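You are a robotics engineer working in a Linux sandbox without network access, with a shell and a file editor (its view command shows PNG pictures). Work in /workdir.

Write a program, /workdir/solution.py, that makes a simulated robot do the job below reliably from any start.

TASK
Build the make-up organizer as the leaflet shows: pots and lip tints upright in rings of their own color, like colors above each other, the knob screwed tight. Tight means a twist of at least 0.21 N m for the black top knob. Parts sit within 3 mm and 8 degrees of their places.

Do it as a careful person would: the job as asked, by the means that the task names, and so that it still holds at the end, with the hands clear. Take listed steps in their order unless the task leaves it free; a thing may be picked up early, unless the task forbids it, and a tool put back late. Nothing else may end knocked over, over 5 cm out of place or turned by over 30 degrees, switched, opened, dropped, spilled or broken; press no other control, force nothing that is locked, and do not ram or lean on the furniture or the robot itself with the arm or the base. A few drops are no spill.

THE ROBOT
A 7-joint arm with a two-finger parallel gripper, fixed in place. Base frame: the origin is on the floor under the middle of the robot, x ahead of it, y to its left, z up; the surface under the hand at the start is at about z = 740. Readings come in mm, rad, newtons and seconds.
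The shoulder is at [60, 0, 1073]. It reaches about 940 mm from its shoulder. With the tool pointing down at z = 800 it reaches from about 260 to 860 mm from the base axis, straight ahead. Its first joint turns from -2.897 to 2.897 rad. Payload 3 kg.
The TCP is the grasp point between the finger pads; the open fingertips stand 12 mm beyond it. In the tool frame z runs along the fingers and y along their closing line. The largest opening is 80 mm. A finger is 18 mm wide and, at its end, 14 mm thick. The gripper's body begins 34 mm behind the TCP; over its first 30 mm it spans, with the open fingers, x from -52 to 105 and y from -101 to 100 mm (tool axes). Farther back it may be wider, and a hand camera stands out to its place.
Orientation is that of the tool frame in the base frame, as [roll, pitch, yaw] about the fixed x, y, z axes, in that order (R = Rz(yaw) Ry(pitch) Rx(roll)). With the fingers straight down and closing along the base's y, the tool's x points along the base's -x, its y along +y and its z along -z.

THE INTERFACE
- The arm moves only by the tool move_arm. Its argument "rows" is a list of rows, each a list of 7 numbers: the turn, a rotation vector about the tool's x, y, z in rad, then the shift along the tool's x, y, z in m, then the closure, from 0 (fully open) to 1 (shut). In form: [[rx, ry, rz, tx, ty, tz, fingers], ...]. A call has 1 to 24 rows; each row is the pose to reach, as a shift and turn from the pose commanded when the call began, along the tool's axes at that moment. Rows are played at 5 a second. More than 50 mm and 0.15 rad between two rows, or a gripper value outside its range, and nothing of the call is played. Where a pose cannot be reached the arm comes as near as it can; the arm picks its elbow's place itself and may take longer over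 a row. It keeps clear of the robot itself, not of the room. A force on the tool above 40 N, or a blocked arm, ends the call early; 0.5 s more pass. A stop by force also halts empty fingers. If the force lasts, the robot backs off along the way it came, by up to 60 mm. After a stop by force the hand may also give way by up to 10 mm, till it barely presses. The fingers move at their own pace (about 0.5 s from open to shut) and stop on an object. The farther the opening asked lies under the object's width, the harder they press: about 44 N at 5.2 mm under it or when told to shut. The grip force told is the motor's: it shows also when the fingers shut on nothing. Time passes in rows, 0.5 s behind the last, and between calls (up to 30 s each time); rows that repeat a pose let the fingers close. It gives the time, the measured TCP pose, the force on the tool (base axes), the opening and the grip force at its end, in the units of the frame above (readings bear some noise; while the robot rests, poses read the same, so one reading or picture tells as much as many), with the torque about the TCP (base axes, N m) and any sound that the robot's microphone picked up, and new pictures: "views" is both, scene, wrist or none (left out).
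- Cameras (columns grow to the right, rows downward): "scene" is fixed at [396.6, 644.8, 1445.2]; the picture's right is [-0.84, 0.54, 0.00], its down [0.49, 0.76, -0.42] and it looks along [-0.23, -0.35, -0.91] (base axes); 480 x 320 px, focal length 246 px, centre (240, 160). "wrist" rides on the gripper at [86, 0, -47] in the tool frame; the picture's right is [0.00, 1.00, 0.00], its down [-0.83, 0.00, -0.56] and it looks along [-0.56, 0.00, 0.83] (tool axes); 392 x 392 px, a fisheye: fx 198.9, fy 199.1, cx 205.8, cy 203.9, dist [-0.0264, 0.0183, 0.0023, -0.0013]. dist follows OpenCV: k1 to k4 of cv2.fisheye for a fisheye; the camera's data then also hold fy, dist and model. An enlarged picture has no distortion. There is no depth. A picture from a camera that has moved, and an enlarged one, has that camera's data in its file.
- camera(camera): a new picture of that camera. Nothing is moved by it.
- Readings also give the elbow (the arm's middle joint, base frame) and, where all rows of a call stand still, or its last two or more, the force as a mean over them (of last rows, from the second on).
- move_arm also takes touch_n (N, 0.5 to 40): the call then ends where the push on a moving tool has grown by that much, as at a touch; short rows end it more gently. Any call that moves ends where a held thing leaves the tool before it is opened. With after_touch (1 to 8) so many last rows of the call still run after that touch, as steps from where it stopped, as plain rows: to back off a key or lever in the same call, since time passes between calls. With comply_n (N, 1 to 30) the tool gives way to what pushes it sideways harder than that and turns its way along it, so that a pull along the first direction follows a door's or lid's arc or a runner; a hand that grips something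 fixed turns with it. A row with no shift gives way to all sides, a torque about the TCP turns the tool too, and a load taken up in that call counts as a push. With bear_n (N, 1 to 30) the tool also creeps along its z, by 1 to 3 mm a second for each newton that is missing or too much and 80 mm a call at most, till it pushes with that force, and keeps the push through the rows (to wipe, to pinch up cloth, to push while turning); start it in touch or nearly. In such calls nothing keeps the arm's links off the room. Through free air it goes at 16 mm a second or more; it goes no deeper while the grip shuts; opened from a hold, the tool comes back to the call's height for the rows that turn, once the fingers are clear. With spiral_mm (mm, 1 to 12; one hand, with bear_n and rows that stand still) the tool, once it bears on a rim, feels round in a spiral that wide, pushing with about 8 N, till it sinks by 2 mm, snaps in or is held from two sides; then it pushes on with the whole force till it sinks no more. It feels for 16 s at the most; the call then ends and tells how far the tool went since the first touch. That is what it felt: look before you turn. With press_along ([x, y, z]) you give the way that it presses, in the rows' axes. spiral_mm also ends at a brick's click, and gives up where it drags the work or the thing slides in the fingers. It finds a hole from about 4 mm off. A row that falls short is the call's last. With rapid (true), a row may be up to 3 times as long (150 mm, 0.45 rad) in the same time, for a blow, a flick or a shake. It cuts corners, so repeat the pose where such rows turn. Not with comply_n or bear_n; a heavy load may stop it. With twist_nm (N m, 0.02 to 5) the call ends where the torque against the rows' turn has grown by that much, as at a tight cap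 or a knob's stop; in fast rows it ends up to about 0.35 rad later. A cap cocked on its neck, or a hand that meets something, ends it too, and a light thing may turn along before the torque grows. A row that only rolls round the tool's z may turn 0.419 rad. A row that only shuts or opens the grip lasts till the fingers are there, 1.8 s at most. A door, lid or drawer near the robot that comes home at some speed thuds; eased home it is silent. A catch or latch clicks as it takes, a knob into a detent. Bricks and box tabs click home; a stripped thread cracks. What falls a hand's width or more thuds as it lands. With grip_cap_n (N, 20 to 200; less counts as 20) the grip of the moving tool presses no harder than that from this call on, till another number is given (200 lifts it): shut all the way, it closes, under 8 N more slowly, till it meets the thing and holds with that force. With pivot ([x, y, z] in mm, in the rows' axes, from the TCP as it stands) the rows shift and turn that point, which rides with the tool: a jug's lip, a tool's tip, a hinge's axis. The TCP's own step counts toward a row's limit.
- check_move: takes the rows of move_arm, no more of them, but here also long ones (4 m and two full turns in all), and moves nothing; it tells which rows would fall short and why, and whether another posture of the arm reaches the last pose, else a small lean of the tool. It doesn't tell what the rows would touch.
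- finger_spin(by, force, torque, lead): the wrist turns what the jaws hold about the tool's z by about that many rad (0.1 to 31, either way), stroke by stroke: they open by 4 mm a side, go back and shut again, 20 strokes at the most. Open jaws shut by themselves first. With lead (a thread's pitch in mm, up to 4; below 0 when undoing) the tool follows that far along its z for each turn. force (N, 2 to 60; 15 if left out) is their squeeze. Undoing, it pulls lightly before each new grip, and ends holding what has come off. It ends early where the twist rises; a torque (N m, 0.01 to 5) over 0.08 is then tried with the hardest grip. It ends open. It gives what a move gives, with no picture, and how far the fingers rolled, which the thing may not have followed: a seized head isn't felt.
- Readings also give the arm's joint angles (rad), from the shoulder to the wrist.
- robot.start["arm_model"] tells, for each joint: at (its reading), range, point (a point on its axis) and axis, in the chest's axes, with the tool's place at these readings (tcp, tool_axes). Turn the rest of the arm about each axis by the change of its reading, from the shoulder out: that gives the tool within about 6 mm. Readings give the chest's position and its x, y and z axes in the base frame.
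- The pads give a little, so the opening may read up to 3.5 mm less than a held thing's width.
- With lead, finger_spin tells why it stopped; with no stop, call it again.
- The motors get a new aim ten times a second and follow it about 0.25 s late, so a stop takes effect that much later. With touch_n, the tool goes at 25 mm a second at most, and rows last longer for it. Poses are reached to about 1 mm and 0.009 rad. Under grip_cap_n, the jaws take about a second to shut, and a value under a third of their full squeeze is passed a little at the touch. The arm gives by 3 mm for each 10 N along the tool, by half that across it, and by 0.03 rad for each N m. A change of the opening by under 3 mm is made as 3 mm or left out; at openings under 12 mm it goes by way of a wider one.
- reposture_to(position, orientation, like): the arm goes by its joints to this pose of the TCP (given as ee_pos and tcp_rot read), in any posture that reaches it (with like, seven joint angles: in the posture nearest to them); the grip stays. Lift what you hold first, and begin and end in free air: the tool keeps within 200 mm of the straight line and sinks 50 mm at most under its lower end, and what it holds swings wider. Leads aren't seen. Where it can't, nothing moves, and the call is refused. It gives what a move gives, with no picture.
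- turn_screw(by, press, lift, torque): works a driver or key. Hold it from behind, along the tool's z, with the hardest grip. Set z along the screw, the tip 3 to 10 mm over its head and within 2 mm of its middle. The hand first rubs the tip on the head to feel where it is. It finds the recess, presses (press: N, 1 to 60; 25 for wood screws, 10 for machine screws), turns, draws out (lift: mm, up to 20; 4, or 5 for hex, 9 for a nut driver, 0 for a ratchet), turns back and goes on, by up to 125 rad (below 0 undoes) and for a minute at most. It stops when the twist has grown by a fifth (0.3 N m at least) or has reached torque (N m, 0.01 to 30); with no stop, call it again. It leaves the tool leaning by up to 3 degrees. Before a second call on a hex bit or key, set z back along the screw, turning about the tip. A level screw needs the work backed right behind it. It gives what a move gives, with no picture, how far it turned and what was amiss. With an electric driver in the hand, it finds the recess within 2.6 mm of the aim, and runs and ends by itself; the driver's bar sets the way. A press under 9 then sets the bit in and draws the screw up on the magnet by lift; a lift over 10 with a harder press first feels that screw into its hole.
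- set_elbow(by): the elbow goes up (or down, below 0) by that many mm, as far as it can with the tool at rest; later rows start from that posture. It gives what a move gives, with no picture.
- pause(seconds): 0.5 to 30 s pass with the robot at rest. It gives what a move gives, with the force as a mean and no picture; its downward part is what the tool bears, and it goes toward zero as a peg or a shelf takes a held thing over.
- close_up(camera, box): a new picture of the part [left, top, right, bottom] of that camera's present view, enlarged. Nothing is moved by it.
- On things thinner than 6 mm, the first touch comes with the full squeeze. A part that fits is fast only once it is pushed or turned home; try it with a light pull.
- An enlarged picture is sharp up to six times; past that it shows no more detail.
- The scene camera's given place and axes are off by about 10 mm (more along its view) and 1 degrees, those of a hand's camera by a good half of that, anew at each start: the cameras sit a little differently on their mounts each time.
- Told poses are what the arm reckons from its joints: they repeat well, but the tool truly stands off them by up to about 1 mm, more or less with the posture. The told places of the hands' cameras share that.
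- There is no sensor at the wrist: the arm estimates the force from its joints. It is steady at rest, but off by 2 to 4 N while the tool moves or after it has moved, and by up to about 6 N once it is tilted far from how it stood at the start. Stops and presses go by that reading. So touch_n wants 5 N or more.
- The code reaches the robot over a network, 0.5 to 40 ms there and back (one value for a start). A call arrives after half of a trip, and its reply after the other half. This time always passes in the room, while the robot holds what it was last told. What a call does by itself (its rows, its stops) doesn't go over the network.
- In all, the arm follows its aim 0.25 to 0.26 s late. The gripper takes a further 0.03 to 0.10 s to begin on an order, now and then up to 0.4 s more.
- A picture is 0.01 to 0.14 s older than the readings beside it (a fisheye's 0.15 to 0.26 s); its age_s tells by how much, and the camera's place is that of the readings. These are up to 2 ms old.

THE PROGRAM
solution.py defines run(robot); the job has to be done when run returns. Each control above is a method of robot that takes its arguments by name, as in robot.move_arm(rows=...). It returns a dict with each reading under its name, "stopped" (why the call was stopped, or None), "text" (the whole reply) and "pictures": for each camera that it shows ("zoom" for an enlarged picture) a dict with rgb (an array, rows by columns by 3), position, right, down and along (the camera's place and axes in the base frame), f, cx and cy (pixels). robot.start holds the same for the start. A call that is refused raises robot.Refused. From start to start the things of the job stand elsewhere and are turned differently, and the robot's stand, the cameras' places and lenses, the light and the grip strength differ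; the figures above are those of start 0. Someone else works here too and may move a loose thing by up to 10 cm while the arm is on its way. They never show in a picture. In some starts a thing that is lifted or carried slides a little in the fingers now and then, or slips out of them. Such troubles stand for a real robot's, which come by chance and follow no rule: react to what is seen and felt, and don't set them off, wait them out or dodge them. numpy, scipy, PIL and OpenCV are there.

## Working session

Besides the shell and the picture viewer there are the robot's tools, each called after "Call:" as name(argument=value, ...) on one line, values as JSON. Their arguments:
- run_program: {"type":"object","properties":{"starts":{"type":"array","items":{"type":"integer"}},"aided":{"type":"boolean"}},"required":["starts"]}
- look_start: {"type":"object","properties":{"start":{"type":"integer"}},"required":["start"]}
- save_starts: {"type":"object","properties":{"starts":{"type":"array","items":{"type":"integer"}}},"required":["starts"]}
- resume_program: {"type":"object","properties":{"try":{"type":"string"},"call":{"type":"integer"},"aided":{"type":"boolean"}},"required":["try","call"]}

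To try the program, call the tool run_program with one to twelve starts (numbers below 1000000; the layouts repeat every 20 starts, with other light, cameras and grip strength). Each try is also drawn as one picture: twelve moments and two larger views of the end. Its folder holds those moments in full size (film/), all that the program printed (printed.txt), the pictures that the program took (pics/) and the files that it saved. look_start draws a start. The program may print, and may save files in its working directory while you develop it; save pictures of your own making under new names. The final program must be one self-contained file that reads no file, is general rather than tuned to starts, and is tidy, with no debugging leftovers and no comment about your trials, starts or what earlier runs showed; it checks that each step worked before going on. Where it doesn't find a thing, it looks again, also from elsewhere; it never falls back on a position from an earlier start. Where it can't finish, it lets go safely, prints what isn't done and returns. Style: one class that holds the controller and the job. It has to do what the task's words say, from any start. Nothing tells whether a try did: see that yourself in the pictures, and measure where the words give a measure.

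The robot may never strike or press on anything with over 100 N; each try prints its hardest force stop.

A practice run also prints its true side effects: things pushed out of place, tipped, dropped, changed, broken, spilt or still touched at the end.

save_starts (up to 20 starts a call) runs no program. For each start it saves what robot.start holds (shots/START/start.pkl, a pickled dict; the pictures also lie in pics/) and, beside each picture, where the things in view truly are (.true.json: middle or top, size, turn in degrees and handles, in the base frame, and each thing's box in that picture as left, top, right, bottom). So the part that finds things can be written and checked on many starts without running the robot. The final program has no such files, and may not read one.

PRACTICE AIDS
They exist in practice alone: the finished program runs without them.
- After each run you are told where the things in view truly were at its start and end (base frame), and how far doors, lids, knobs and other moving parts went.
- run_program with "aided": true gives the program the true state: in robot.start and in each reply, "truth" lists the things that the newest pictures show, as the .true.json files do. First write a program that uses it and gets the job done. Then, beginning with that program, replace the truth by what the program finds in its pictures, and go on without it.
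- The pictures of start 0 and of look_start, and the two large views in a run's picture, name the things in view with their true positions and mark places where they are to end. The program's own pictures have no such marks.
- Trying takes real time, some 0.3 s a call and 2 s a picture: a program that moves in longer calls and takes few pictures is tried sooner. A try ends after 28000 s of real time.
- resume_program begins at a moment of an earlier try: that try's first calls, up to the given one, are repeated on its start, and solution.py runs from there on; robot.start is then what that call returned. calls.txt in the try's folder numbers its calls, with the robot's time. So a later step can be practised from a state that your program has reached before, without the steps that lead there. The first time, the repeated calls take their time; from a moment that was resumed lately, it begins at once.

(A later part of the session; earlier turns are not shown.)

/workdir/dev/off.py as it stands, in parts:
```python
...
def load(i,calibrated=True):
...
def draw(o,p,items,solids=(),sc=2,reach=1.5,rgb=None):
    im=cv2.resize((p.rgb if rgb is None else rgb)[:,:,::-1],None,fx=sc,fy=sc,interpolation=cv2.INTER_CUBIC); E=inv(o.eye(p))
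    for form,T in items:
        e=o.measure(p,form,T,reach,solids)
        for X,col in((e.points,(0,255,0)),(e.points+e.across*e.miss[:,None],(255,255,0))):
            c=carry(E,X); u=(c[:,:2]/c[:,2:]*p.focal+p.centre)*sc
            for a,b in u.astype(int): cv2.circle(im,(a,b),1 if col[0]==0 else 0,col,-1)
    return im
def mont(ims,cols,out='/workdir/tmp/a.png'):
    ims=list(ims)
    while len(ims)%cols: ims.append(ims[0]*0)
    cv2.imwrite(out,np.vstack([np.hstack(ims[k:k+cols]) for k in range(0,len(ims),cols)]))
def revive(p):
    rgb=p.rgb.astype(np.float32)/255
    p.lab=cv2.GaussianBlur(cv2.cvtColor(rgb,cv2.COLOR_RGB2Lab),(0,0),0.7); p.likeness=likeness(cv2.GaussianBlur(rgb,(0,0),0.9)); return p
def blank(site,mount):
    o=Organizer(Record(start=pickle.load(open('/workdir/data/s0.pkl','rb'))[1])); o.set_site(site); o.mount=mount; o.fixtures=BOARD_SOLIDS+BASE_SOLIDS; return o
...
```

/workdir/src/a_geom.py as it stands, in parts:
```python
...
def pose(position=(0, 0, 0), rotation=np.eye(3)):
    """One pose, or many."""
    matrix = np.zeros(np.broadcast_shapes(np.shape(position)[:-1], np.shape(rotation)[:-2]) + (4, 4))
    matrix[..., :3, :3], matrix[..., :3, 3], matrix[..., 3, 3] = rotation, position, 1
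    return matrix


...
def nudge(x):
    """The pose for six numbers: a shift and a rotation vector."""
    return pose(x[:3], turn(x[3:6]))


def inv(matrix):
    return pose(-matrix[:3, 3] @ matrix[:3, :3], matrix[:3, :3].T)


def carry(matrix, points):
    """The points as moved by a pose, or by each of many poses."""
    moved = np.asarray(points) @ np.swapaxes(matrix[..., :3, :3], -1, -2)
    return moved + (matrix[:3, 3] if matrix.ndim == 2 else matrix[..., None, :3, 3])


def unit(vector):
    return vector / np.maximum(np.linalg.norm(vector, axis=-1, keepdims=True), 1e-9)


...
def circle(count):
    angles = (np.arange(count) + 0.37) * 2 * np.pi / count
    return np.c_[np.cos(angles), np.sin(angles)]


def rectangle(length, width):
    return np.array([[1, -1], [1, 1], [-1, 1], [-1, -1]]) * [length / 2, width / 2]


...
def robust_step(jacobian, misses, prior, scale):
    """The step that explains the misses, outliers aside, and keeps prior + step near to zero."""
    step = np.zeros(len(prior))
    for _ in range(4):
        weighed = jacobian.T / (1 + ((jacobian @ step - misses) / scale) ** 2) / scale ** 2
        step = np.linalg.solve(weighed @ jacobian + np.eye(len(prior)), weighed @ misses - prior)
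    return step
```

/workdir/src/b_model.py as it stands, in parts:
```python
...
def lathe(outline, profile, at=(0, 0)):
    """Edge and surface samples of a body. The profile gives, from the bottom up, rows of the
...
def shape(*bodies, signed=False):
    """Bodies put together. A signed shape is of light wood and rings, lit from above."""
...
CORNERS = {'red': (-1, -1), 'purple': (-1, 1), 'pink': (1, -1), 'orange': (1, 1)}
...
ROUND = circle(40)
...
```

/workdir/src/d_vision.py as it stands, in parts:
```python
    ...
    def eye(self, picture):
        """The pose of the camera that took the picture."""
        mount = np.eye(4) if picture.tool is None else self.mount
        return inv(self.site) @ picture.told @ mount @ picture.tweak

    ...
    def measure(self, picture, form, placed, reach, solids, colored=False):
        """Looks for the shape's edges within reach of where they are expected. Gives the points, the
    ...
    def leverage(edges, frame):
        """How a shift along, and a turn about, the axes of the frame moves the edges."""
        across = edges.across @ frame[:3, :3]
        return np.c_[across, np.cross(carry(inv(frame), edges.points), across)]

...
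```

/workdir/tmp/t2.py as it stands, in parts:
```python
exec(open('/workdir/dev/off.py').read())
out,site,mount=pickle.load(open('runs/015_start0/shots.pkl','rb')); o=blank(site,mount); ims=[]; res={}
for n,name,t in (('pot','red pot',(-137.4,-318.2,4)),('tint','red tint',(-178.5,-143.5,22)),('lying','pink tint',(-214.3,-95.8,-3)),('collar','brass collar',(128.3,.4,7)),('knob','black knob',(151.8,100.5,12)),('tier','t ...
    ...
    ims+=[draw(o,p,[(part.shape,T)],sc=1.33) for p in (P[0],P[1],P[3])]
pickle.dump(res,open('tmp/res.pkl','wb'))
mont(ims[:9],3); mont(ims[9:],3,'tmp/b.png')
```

View /workdir/tmp/a.png

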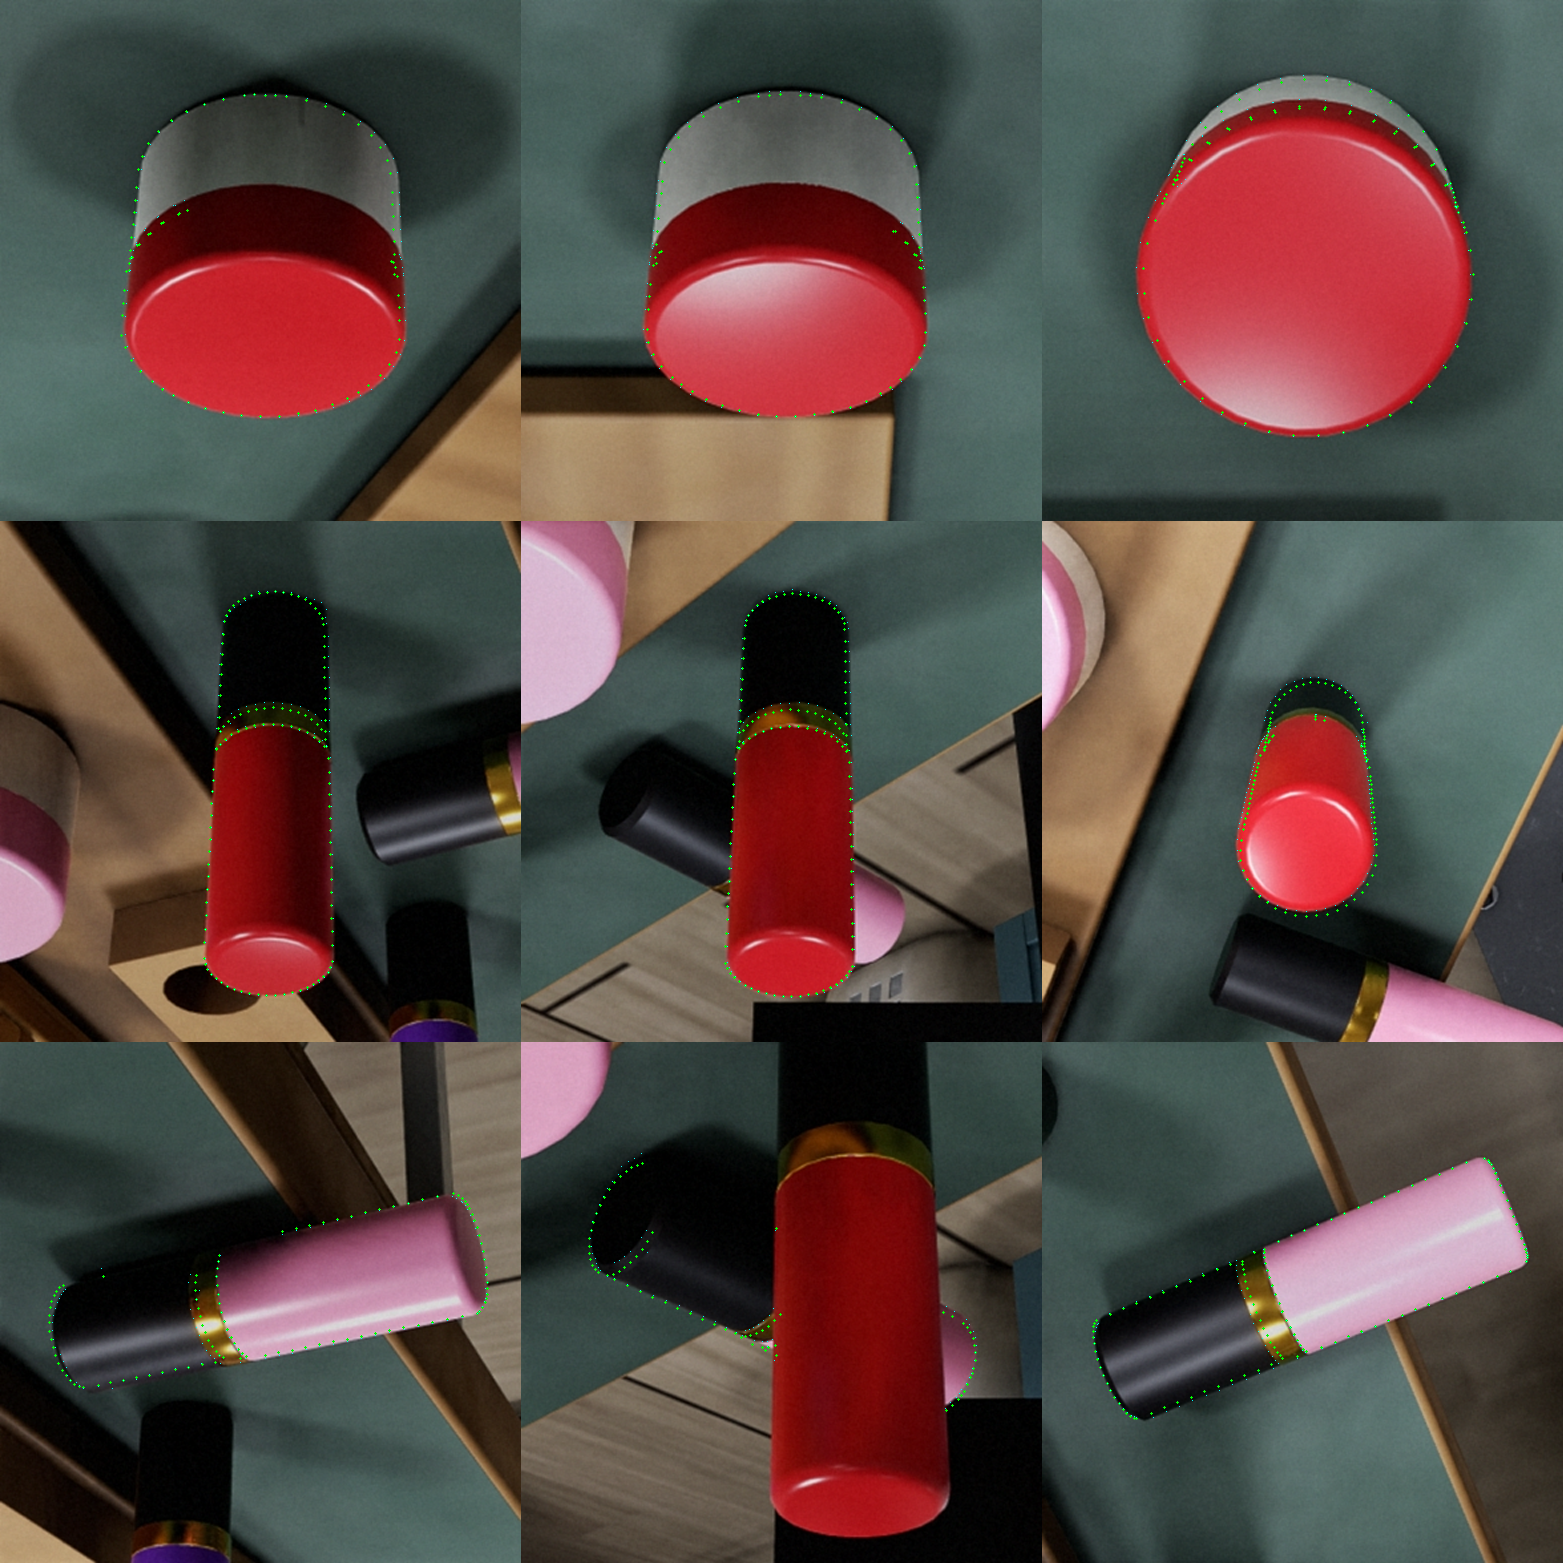

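View /workdir/tmp/b.png

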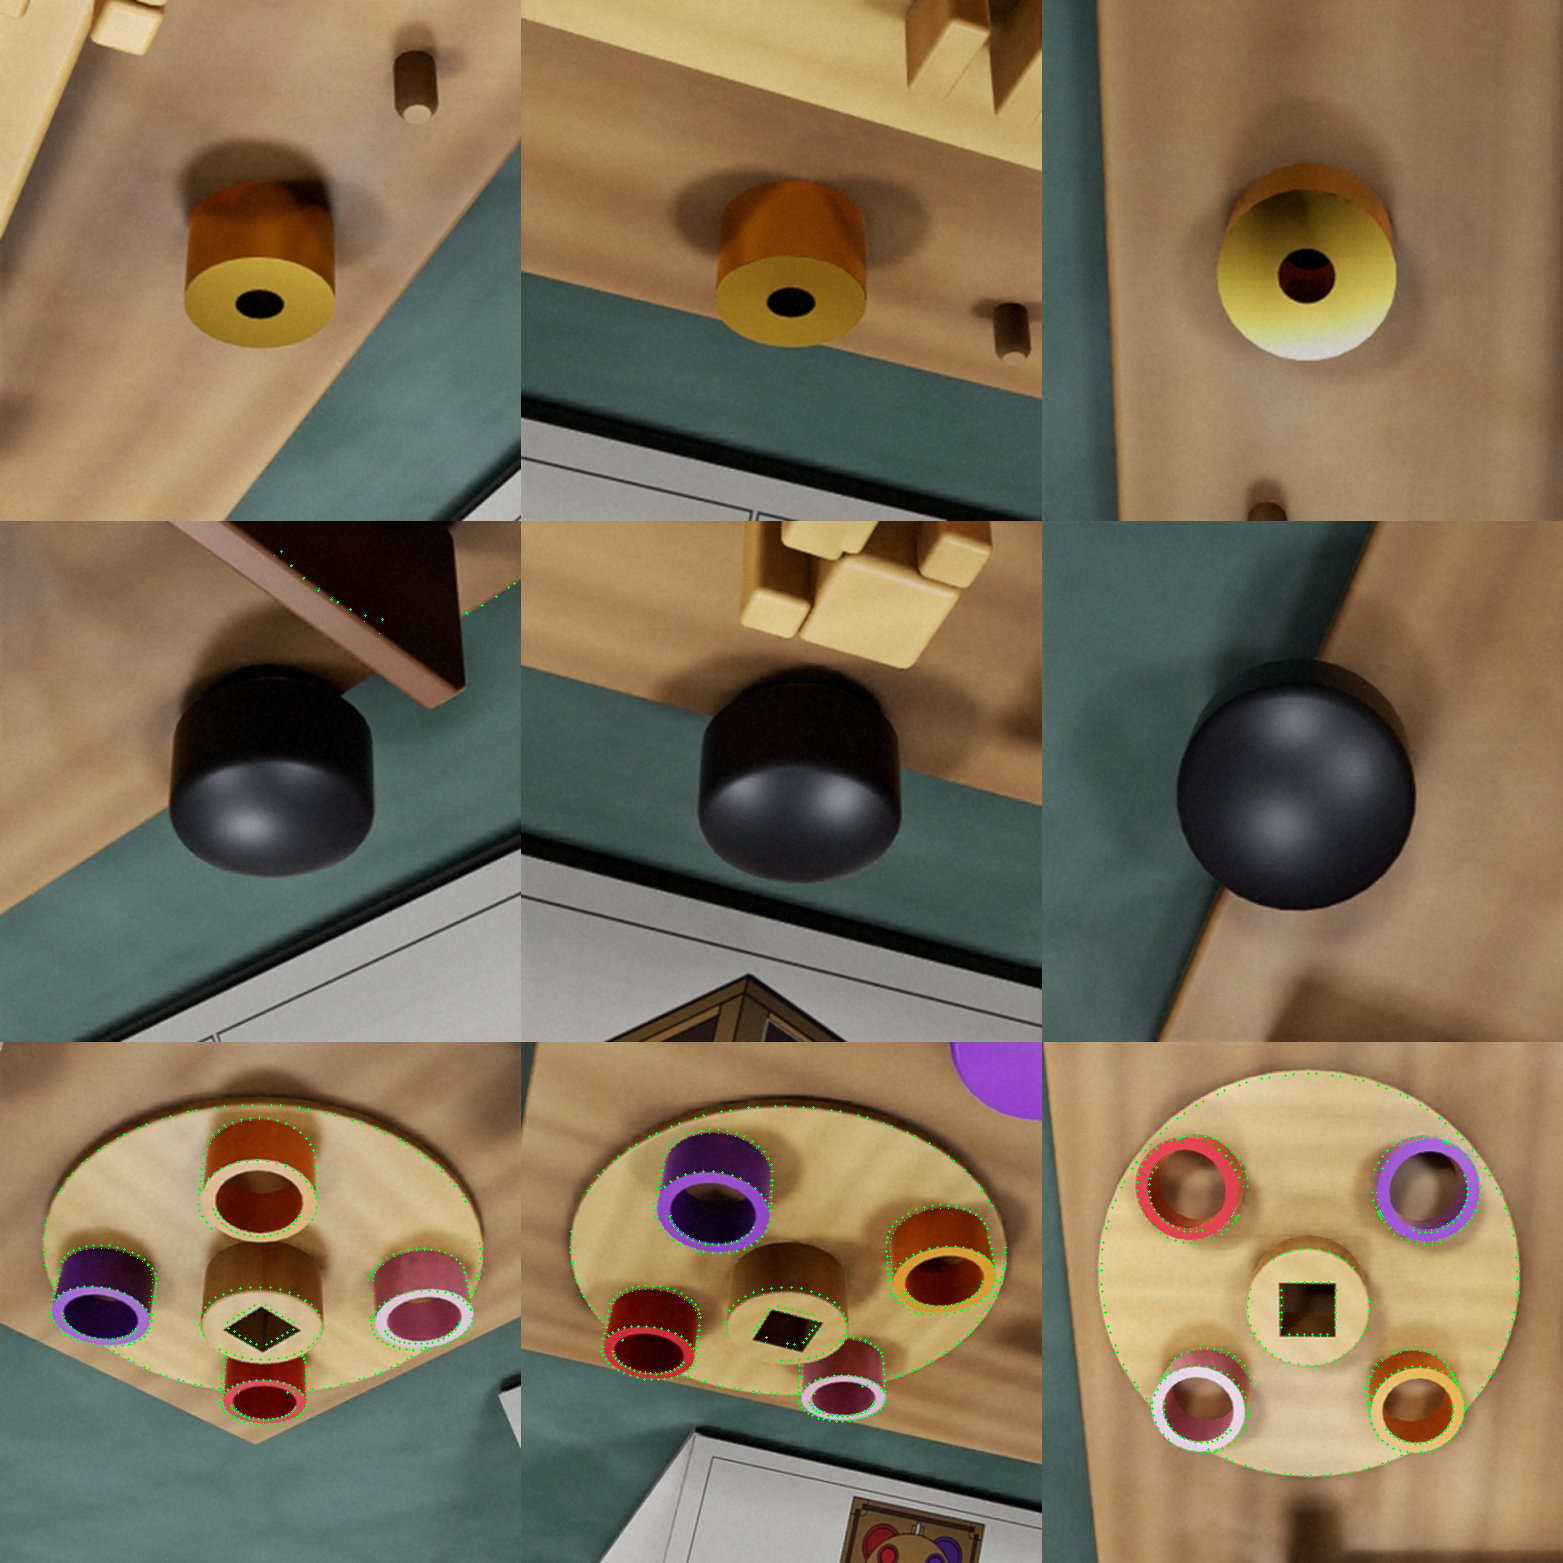

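```bash
cd /workdir && cat > tmp/t3.py <<'E'
exec(open('/workdir/dev/off.py').read())
out,site,mount=pickle.load(open('runs/015_start0/shots.pkl','rb')); o=blank(site,mount); res=pickle.load(open('tmp/res.pkl','rb')); ims=[]
res['collar']=pose((128.3,.4,7)); res['knob']=pose((151.8,100.5,12))
def go(names,H,prof,fix):
    prof=[list(r) for r in prof]; P=[revive(p) for n in names for p in out[n]]; own=[n for n in names for p in out[n]]; T={n:res[n] for n in names}
    for it,reach in enumerate((3,2.5,2,1.5,1,1,.8,.8)):
        form=shape(lathe(circle(60),[(r[0],r[1]-H/2,*r[2:]) for r in prof])); N=np.array([r[:2] for r in prof],float)-[0,H/2]; J=[];M=[];S=[]
        for k,(p,n) in enumerate(zip(P,own)):
            e=o.measure(p,form,T[n],reach,[]); L=carry(inv(T[n]),e.points); A=e.across@T[n][:3,:3]; rz=np.c_[np.hypot(L[:,0],L[:,1]),L[:,2]]
            d=N[1:]-N[:-1]; s=(((rz[:,None]-N[:-1])*d).sum(2)/(d*d).sum(1)).clip(0,1); i=np.linalg.norm(N[:-1]+s[...,None]*d-rz[:,None],axis=2).argmin(1); s=s[np.arange(len(i)),i]
            W=np.eye(len(N))[i]*(1-s[:,None])+np.eye(len(N))[i+1]*s[:,None]
            J.append(np.c_[W*(A[:,:2]*unit(L[:,:2])).sum(1)[:,None]*.7,W*A[:,2:]*np.where([j in fix for j in range(len(N))],1e-3,.7),np.kron(np.eye(len(names))[names.index(n)],o.leverage(e,T[n])*[2,2,2,.01,.01,.01]),np.kron(np.eye(len(P))[k],-o.leverage(e,o.eye(p))[:,:2]*.3)]); M.append(e.miss); S.append(e.slack*.5)
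        J=np.vstack(J);M=np.concatenate(M);x=robust_step(J,M,np.zeros(J.shape[1]),np.concatenate(S)*max(1,reach))
        for j,r in enumerate(prof):
            if r[0]>0: r[0]+=x[j]*.7
            if j not in fix: r[1]+=x[len(N)+j]*.7
        x=x[2*len(N):]
        for k,n in enumerate(names): T[n]=T[n]@nudge(x[6*k:6*k+6]*[2,2,2,.01,.01,.01])
        for k,p in enumerate(P): p.tweak=p.tweak@pose((*x[6*len(names)+2*k:][:2]*.3,0))
    print(names,np.median(abs(M)).round(3),[(round(float(r[0]),2),round(float(r[1]),2)) for r in prof],[(t[:3,3],t[:3,2]) for t in T.values()])
    ims.extend(draw(o,P[k],[(form,T[own[k]])],sc=1) for k in (0,2))
c='red'
go(['pot'],32,[(0,0,'white'),(18.5,0,'white'),(19.8,1.2,'white'),(19.8,19,c),(19.8,30.5,c),(18.5,32,c),(0,32)],(0,1,5,6))
go(['tint'],70,[(0,0,'black'),(8,0,'black'),(9,1,'black'),(9,26,'plain'),(9.1,31,c),(9.1,69,c),(8,70,c),(0,70)],(0,1,6,7))
c='pink'
go(['lying'],70,[(0,0,'black'),(8,0,'black'),(9,1,'black'),(9,26,'plain'),(9.1,31,c),(9.1,69,c),(8,70,c),(0,70)],(0,1,6,7))
go(['collar'],14,[(0,0,'plain'),(3.6,0,'brass'),(11,0,'brass'),(11,14,'brass'),(3.6,14,'plain'),(0,14)],(0,1,2))
go(['knob'],24,[(0,0,'black'),(11,0,'black'),(11,3,'black'),(15,6,'black'),(15,20,'black'),(13,22.5,'black'),(8,24,'black'),(0,24)],(0,1,6,7))
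mont(ims,4)
# tier
P=[revive(p) for p in out['tier']]; T=res['tier']; d=dict(R=62.5,zp=-6,hr=17,hz=11,sq=15,c=31.8,ro=14,ri=10.7,zr=9)
def form(d):
    g=Record(**d); return shape(lathe(circle(60),[(0,-11,'wood'),(g.R,-11,'wood'),(g.R,g.zp,'wood'),(0,g.zp)]),lathe(ROUND,[(g.hr,g.zp,'wood'),(g.hr,g.hz,'wood'),(0,g.hz)]),lathe(rectangle(g.sq,g.sq),[(1.1,g.hz,'wood'),(1,g.hz,'plain'),(0,g.hz)]),*[lathe(ROUND,[(0,g.zp,'plain'),(g.ro,g.zp,c),(g.ro,g.zr,c),(g.ri,g.zr,c),(g.ri,0)],np.multiply(at,g.c)) for c,at in CORNERS.items()],signed=True)
from scipy.spatial import cKDTree
for reach in (2.5,2,1.5,1,1,.8):
    F=form(d); tr=cKDTree(F.points); D=[]
    for k in d:
        G=form({**d,k:d[k]+.001}); D.append((G.points[cKDTree(G.points).query(F.points)[1]]-F.points)/.001*(k!='hz'))
    D=np.stack(D,-1); D[abs(D).max((1,2))>3]=0; J=[];M=[]
    for k,p in enumerate(P):
        e=o.measure(p,F,T,reach,[]); i=tr.query(carry(inv(T),e.points))[1]
        J.append(np.c_[np.einsum('ni,nik->nk',e.across@T[:3,:3],D[i]),o.leverage(e,T)*[2,2,2,.01,.01,.01],np.kron(np.eye(len(P))[k],-o.leverage(e,o.eye(p))[:,:2]*.3)]); M.append(e.miss)
    J=np.vstack(J);M=np.concatenate(M);x=robust_step(J,M,np.zeros(J.shape[1]),.25*max(1,reach))
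    for j,k in enumerate(d): d[k]+=x[j]
    T=T@nudge(x[9:15]*[2,2,2,.01,.01,.01])
    for k,p in enumerate(P): p.tweak=p.tweak@pose((*x[15+2*k:][:2]*.3,0))
print({k:round(float(v),2) for k,v in d.items()},T[:3,3],np.median(abs(M)))
E
python3 tmp/t3.py
```

```text
['pot'] 0.037 [(0.0, 0.0), (18.19, 0.0), (20.16, 1.79), (20.25, 19.64), (20.29, 31.1), (19.73, 32.0), (0.0, 32.0)] [(array([-136.46, -318.13,    3.32]), array([ 0., -0.,  1.]))]
['tint'] 0.046 [(0.0, 0.0), (9.04, 0.0), (9.43, 1.2), (9.51, 26.37), (9.57, 31.36), (9.48, 69.14), (8.8, 70.0), (0.0, 70.0)] [(array([-178.56, -143.99,   23.7 ]), array([ 0., -0.,  1.]))]
['lying'] 0.037 [(0.0, 0.0), (8.18, 0.0), (9.42, 1.38), (9.42, 26.1), (9.56, 30.98), (9.52, 68.9), (8.09, 70.0), (0.0, 70.0)] [(array([-214.31,  -96.15,   -1.37]), array([-1.  , -0.02, -0.  ]))]
['collar'] 0.025 [(0.0, 0.0), (3.7, 0.0), (11.07, 0.0), (11.1, 14.18), (3.51, 14.13), (0.0, 14.0)] [(array([128.42,   0.59,   8.43]), array([0., 0., 1.]))]
['knob'] 0.051 [(0.0, 0.0), (12.53, 0.0), (11.25, -0.83), (15.08, 5.47), (15.01, 18.69), (14.3, 19.85), (7.35, 24.0), (0.0, 24.0)] [(array([152.55, 102.66,  12.33]), array([0., 0., 1.]))]
{'R': 62.73, 'zp': -7.1, 'hr': 16.79, 'hz': 11.0, 'sq': 15.22, 'c': 32.02, 'ro': 13.54, 'ri': 10.31, 'zr': 7.21} [  83.09 -188.84   12.57] 0.08023935684383664
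```

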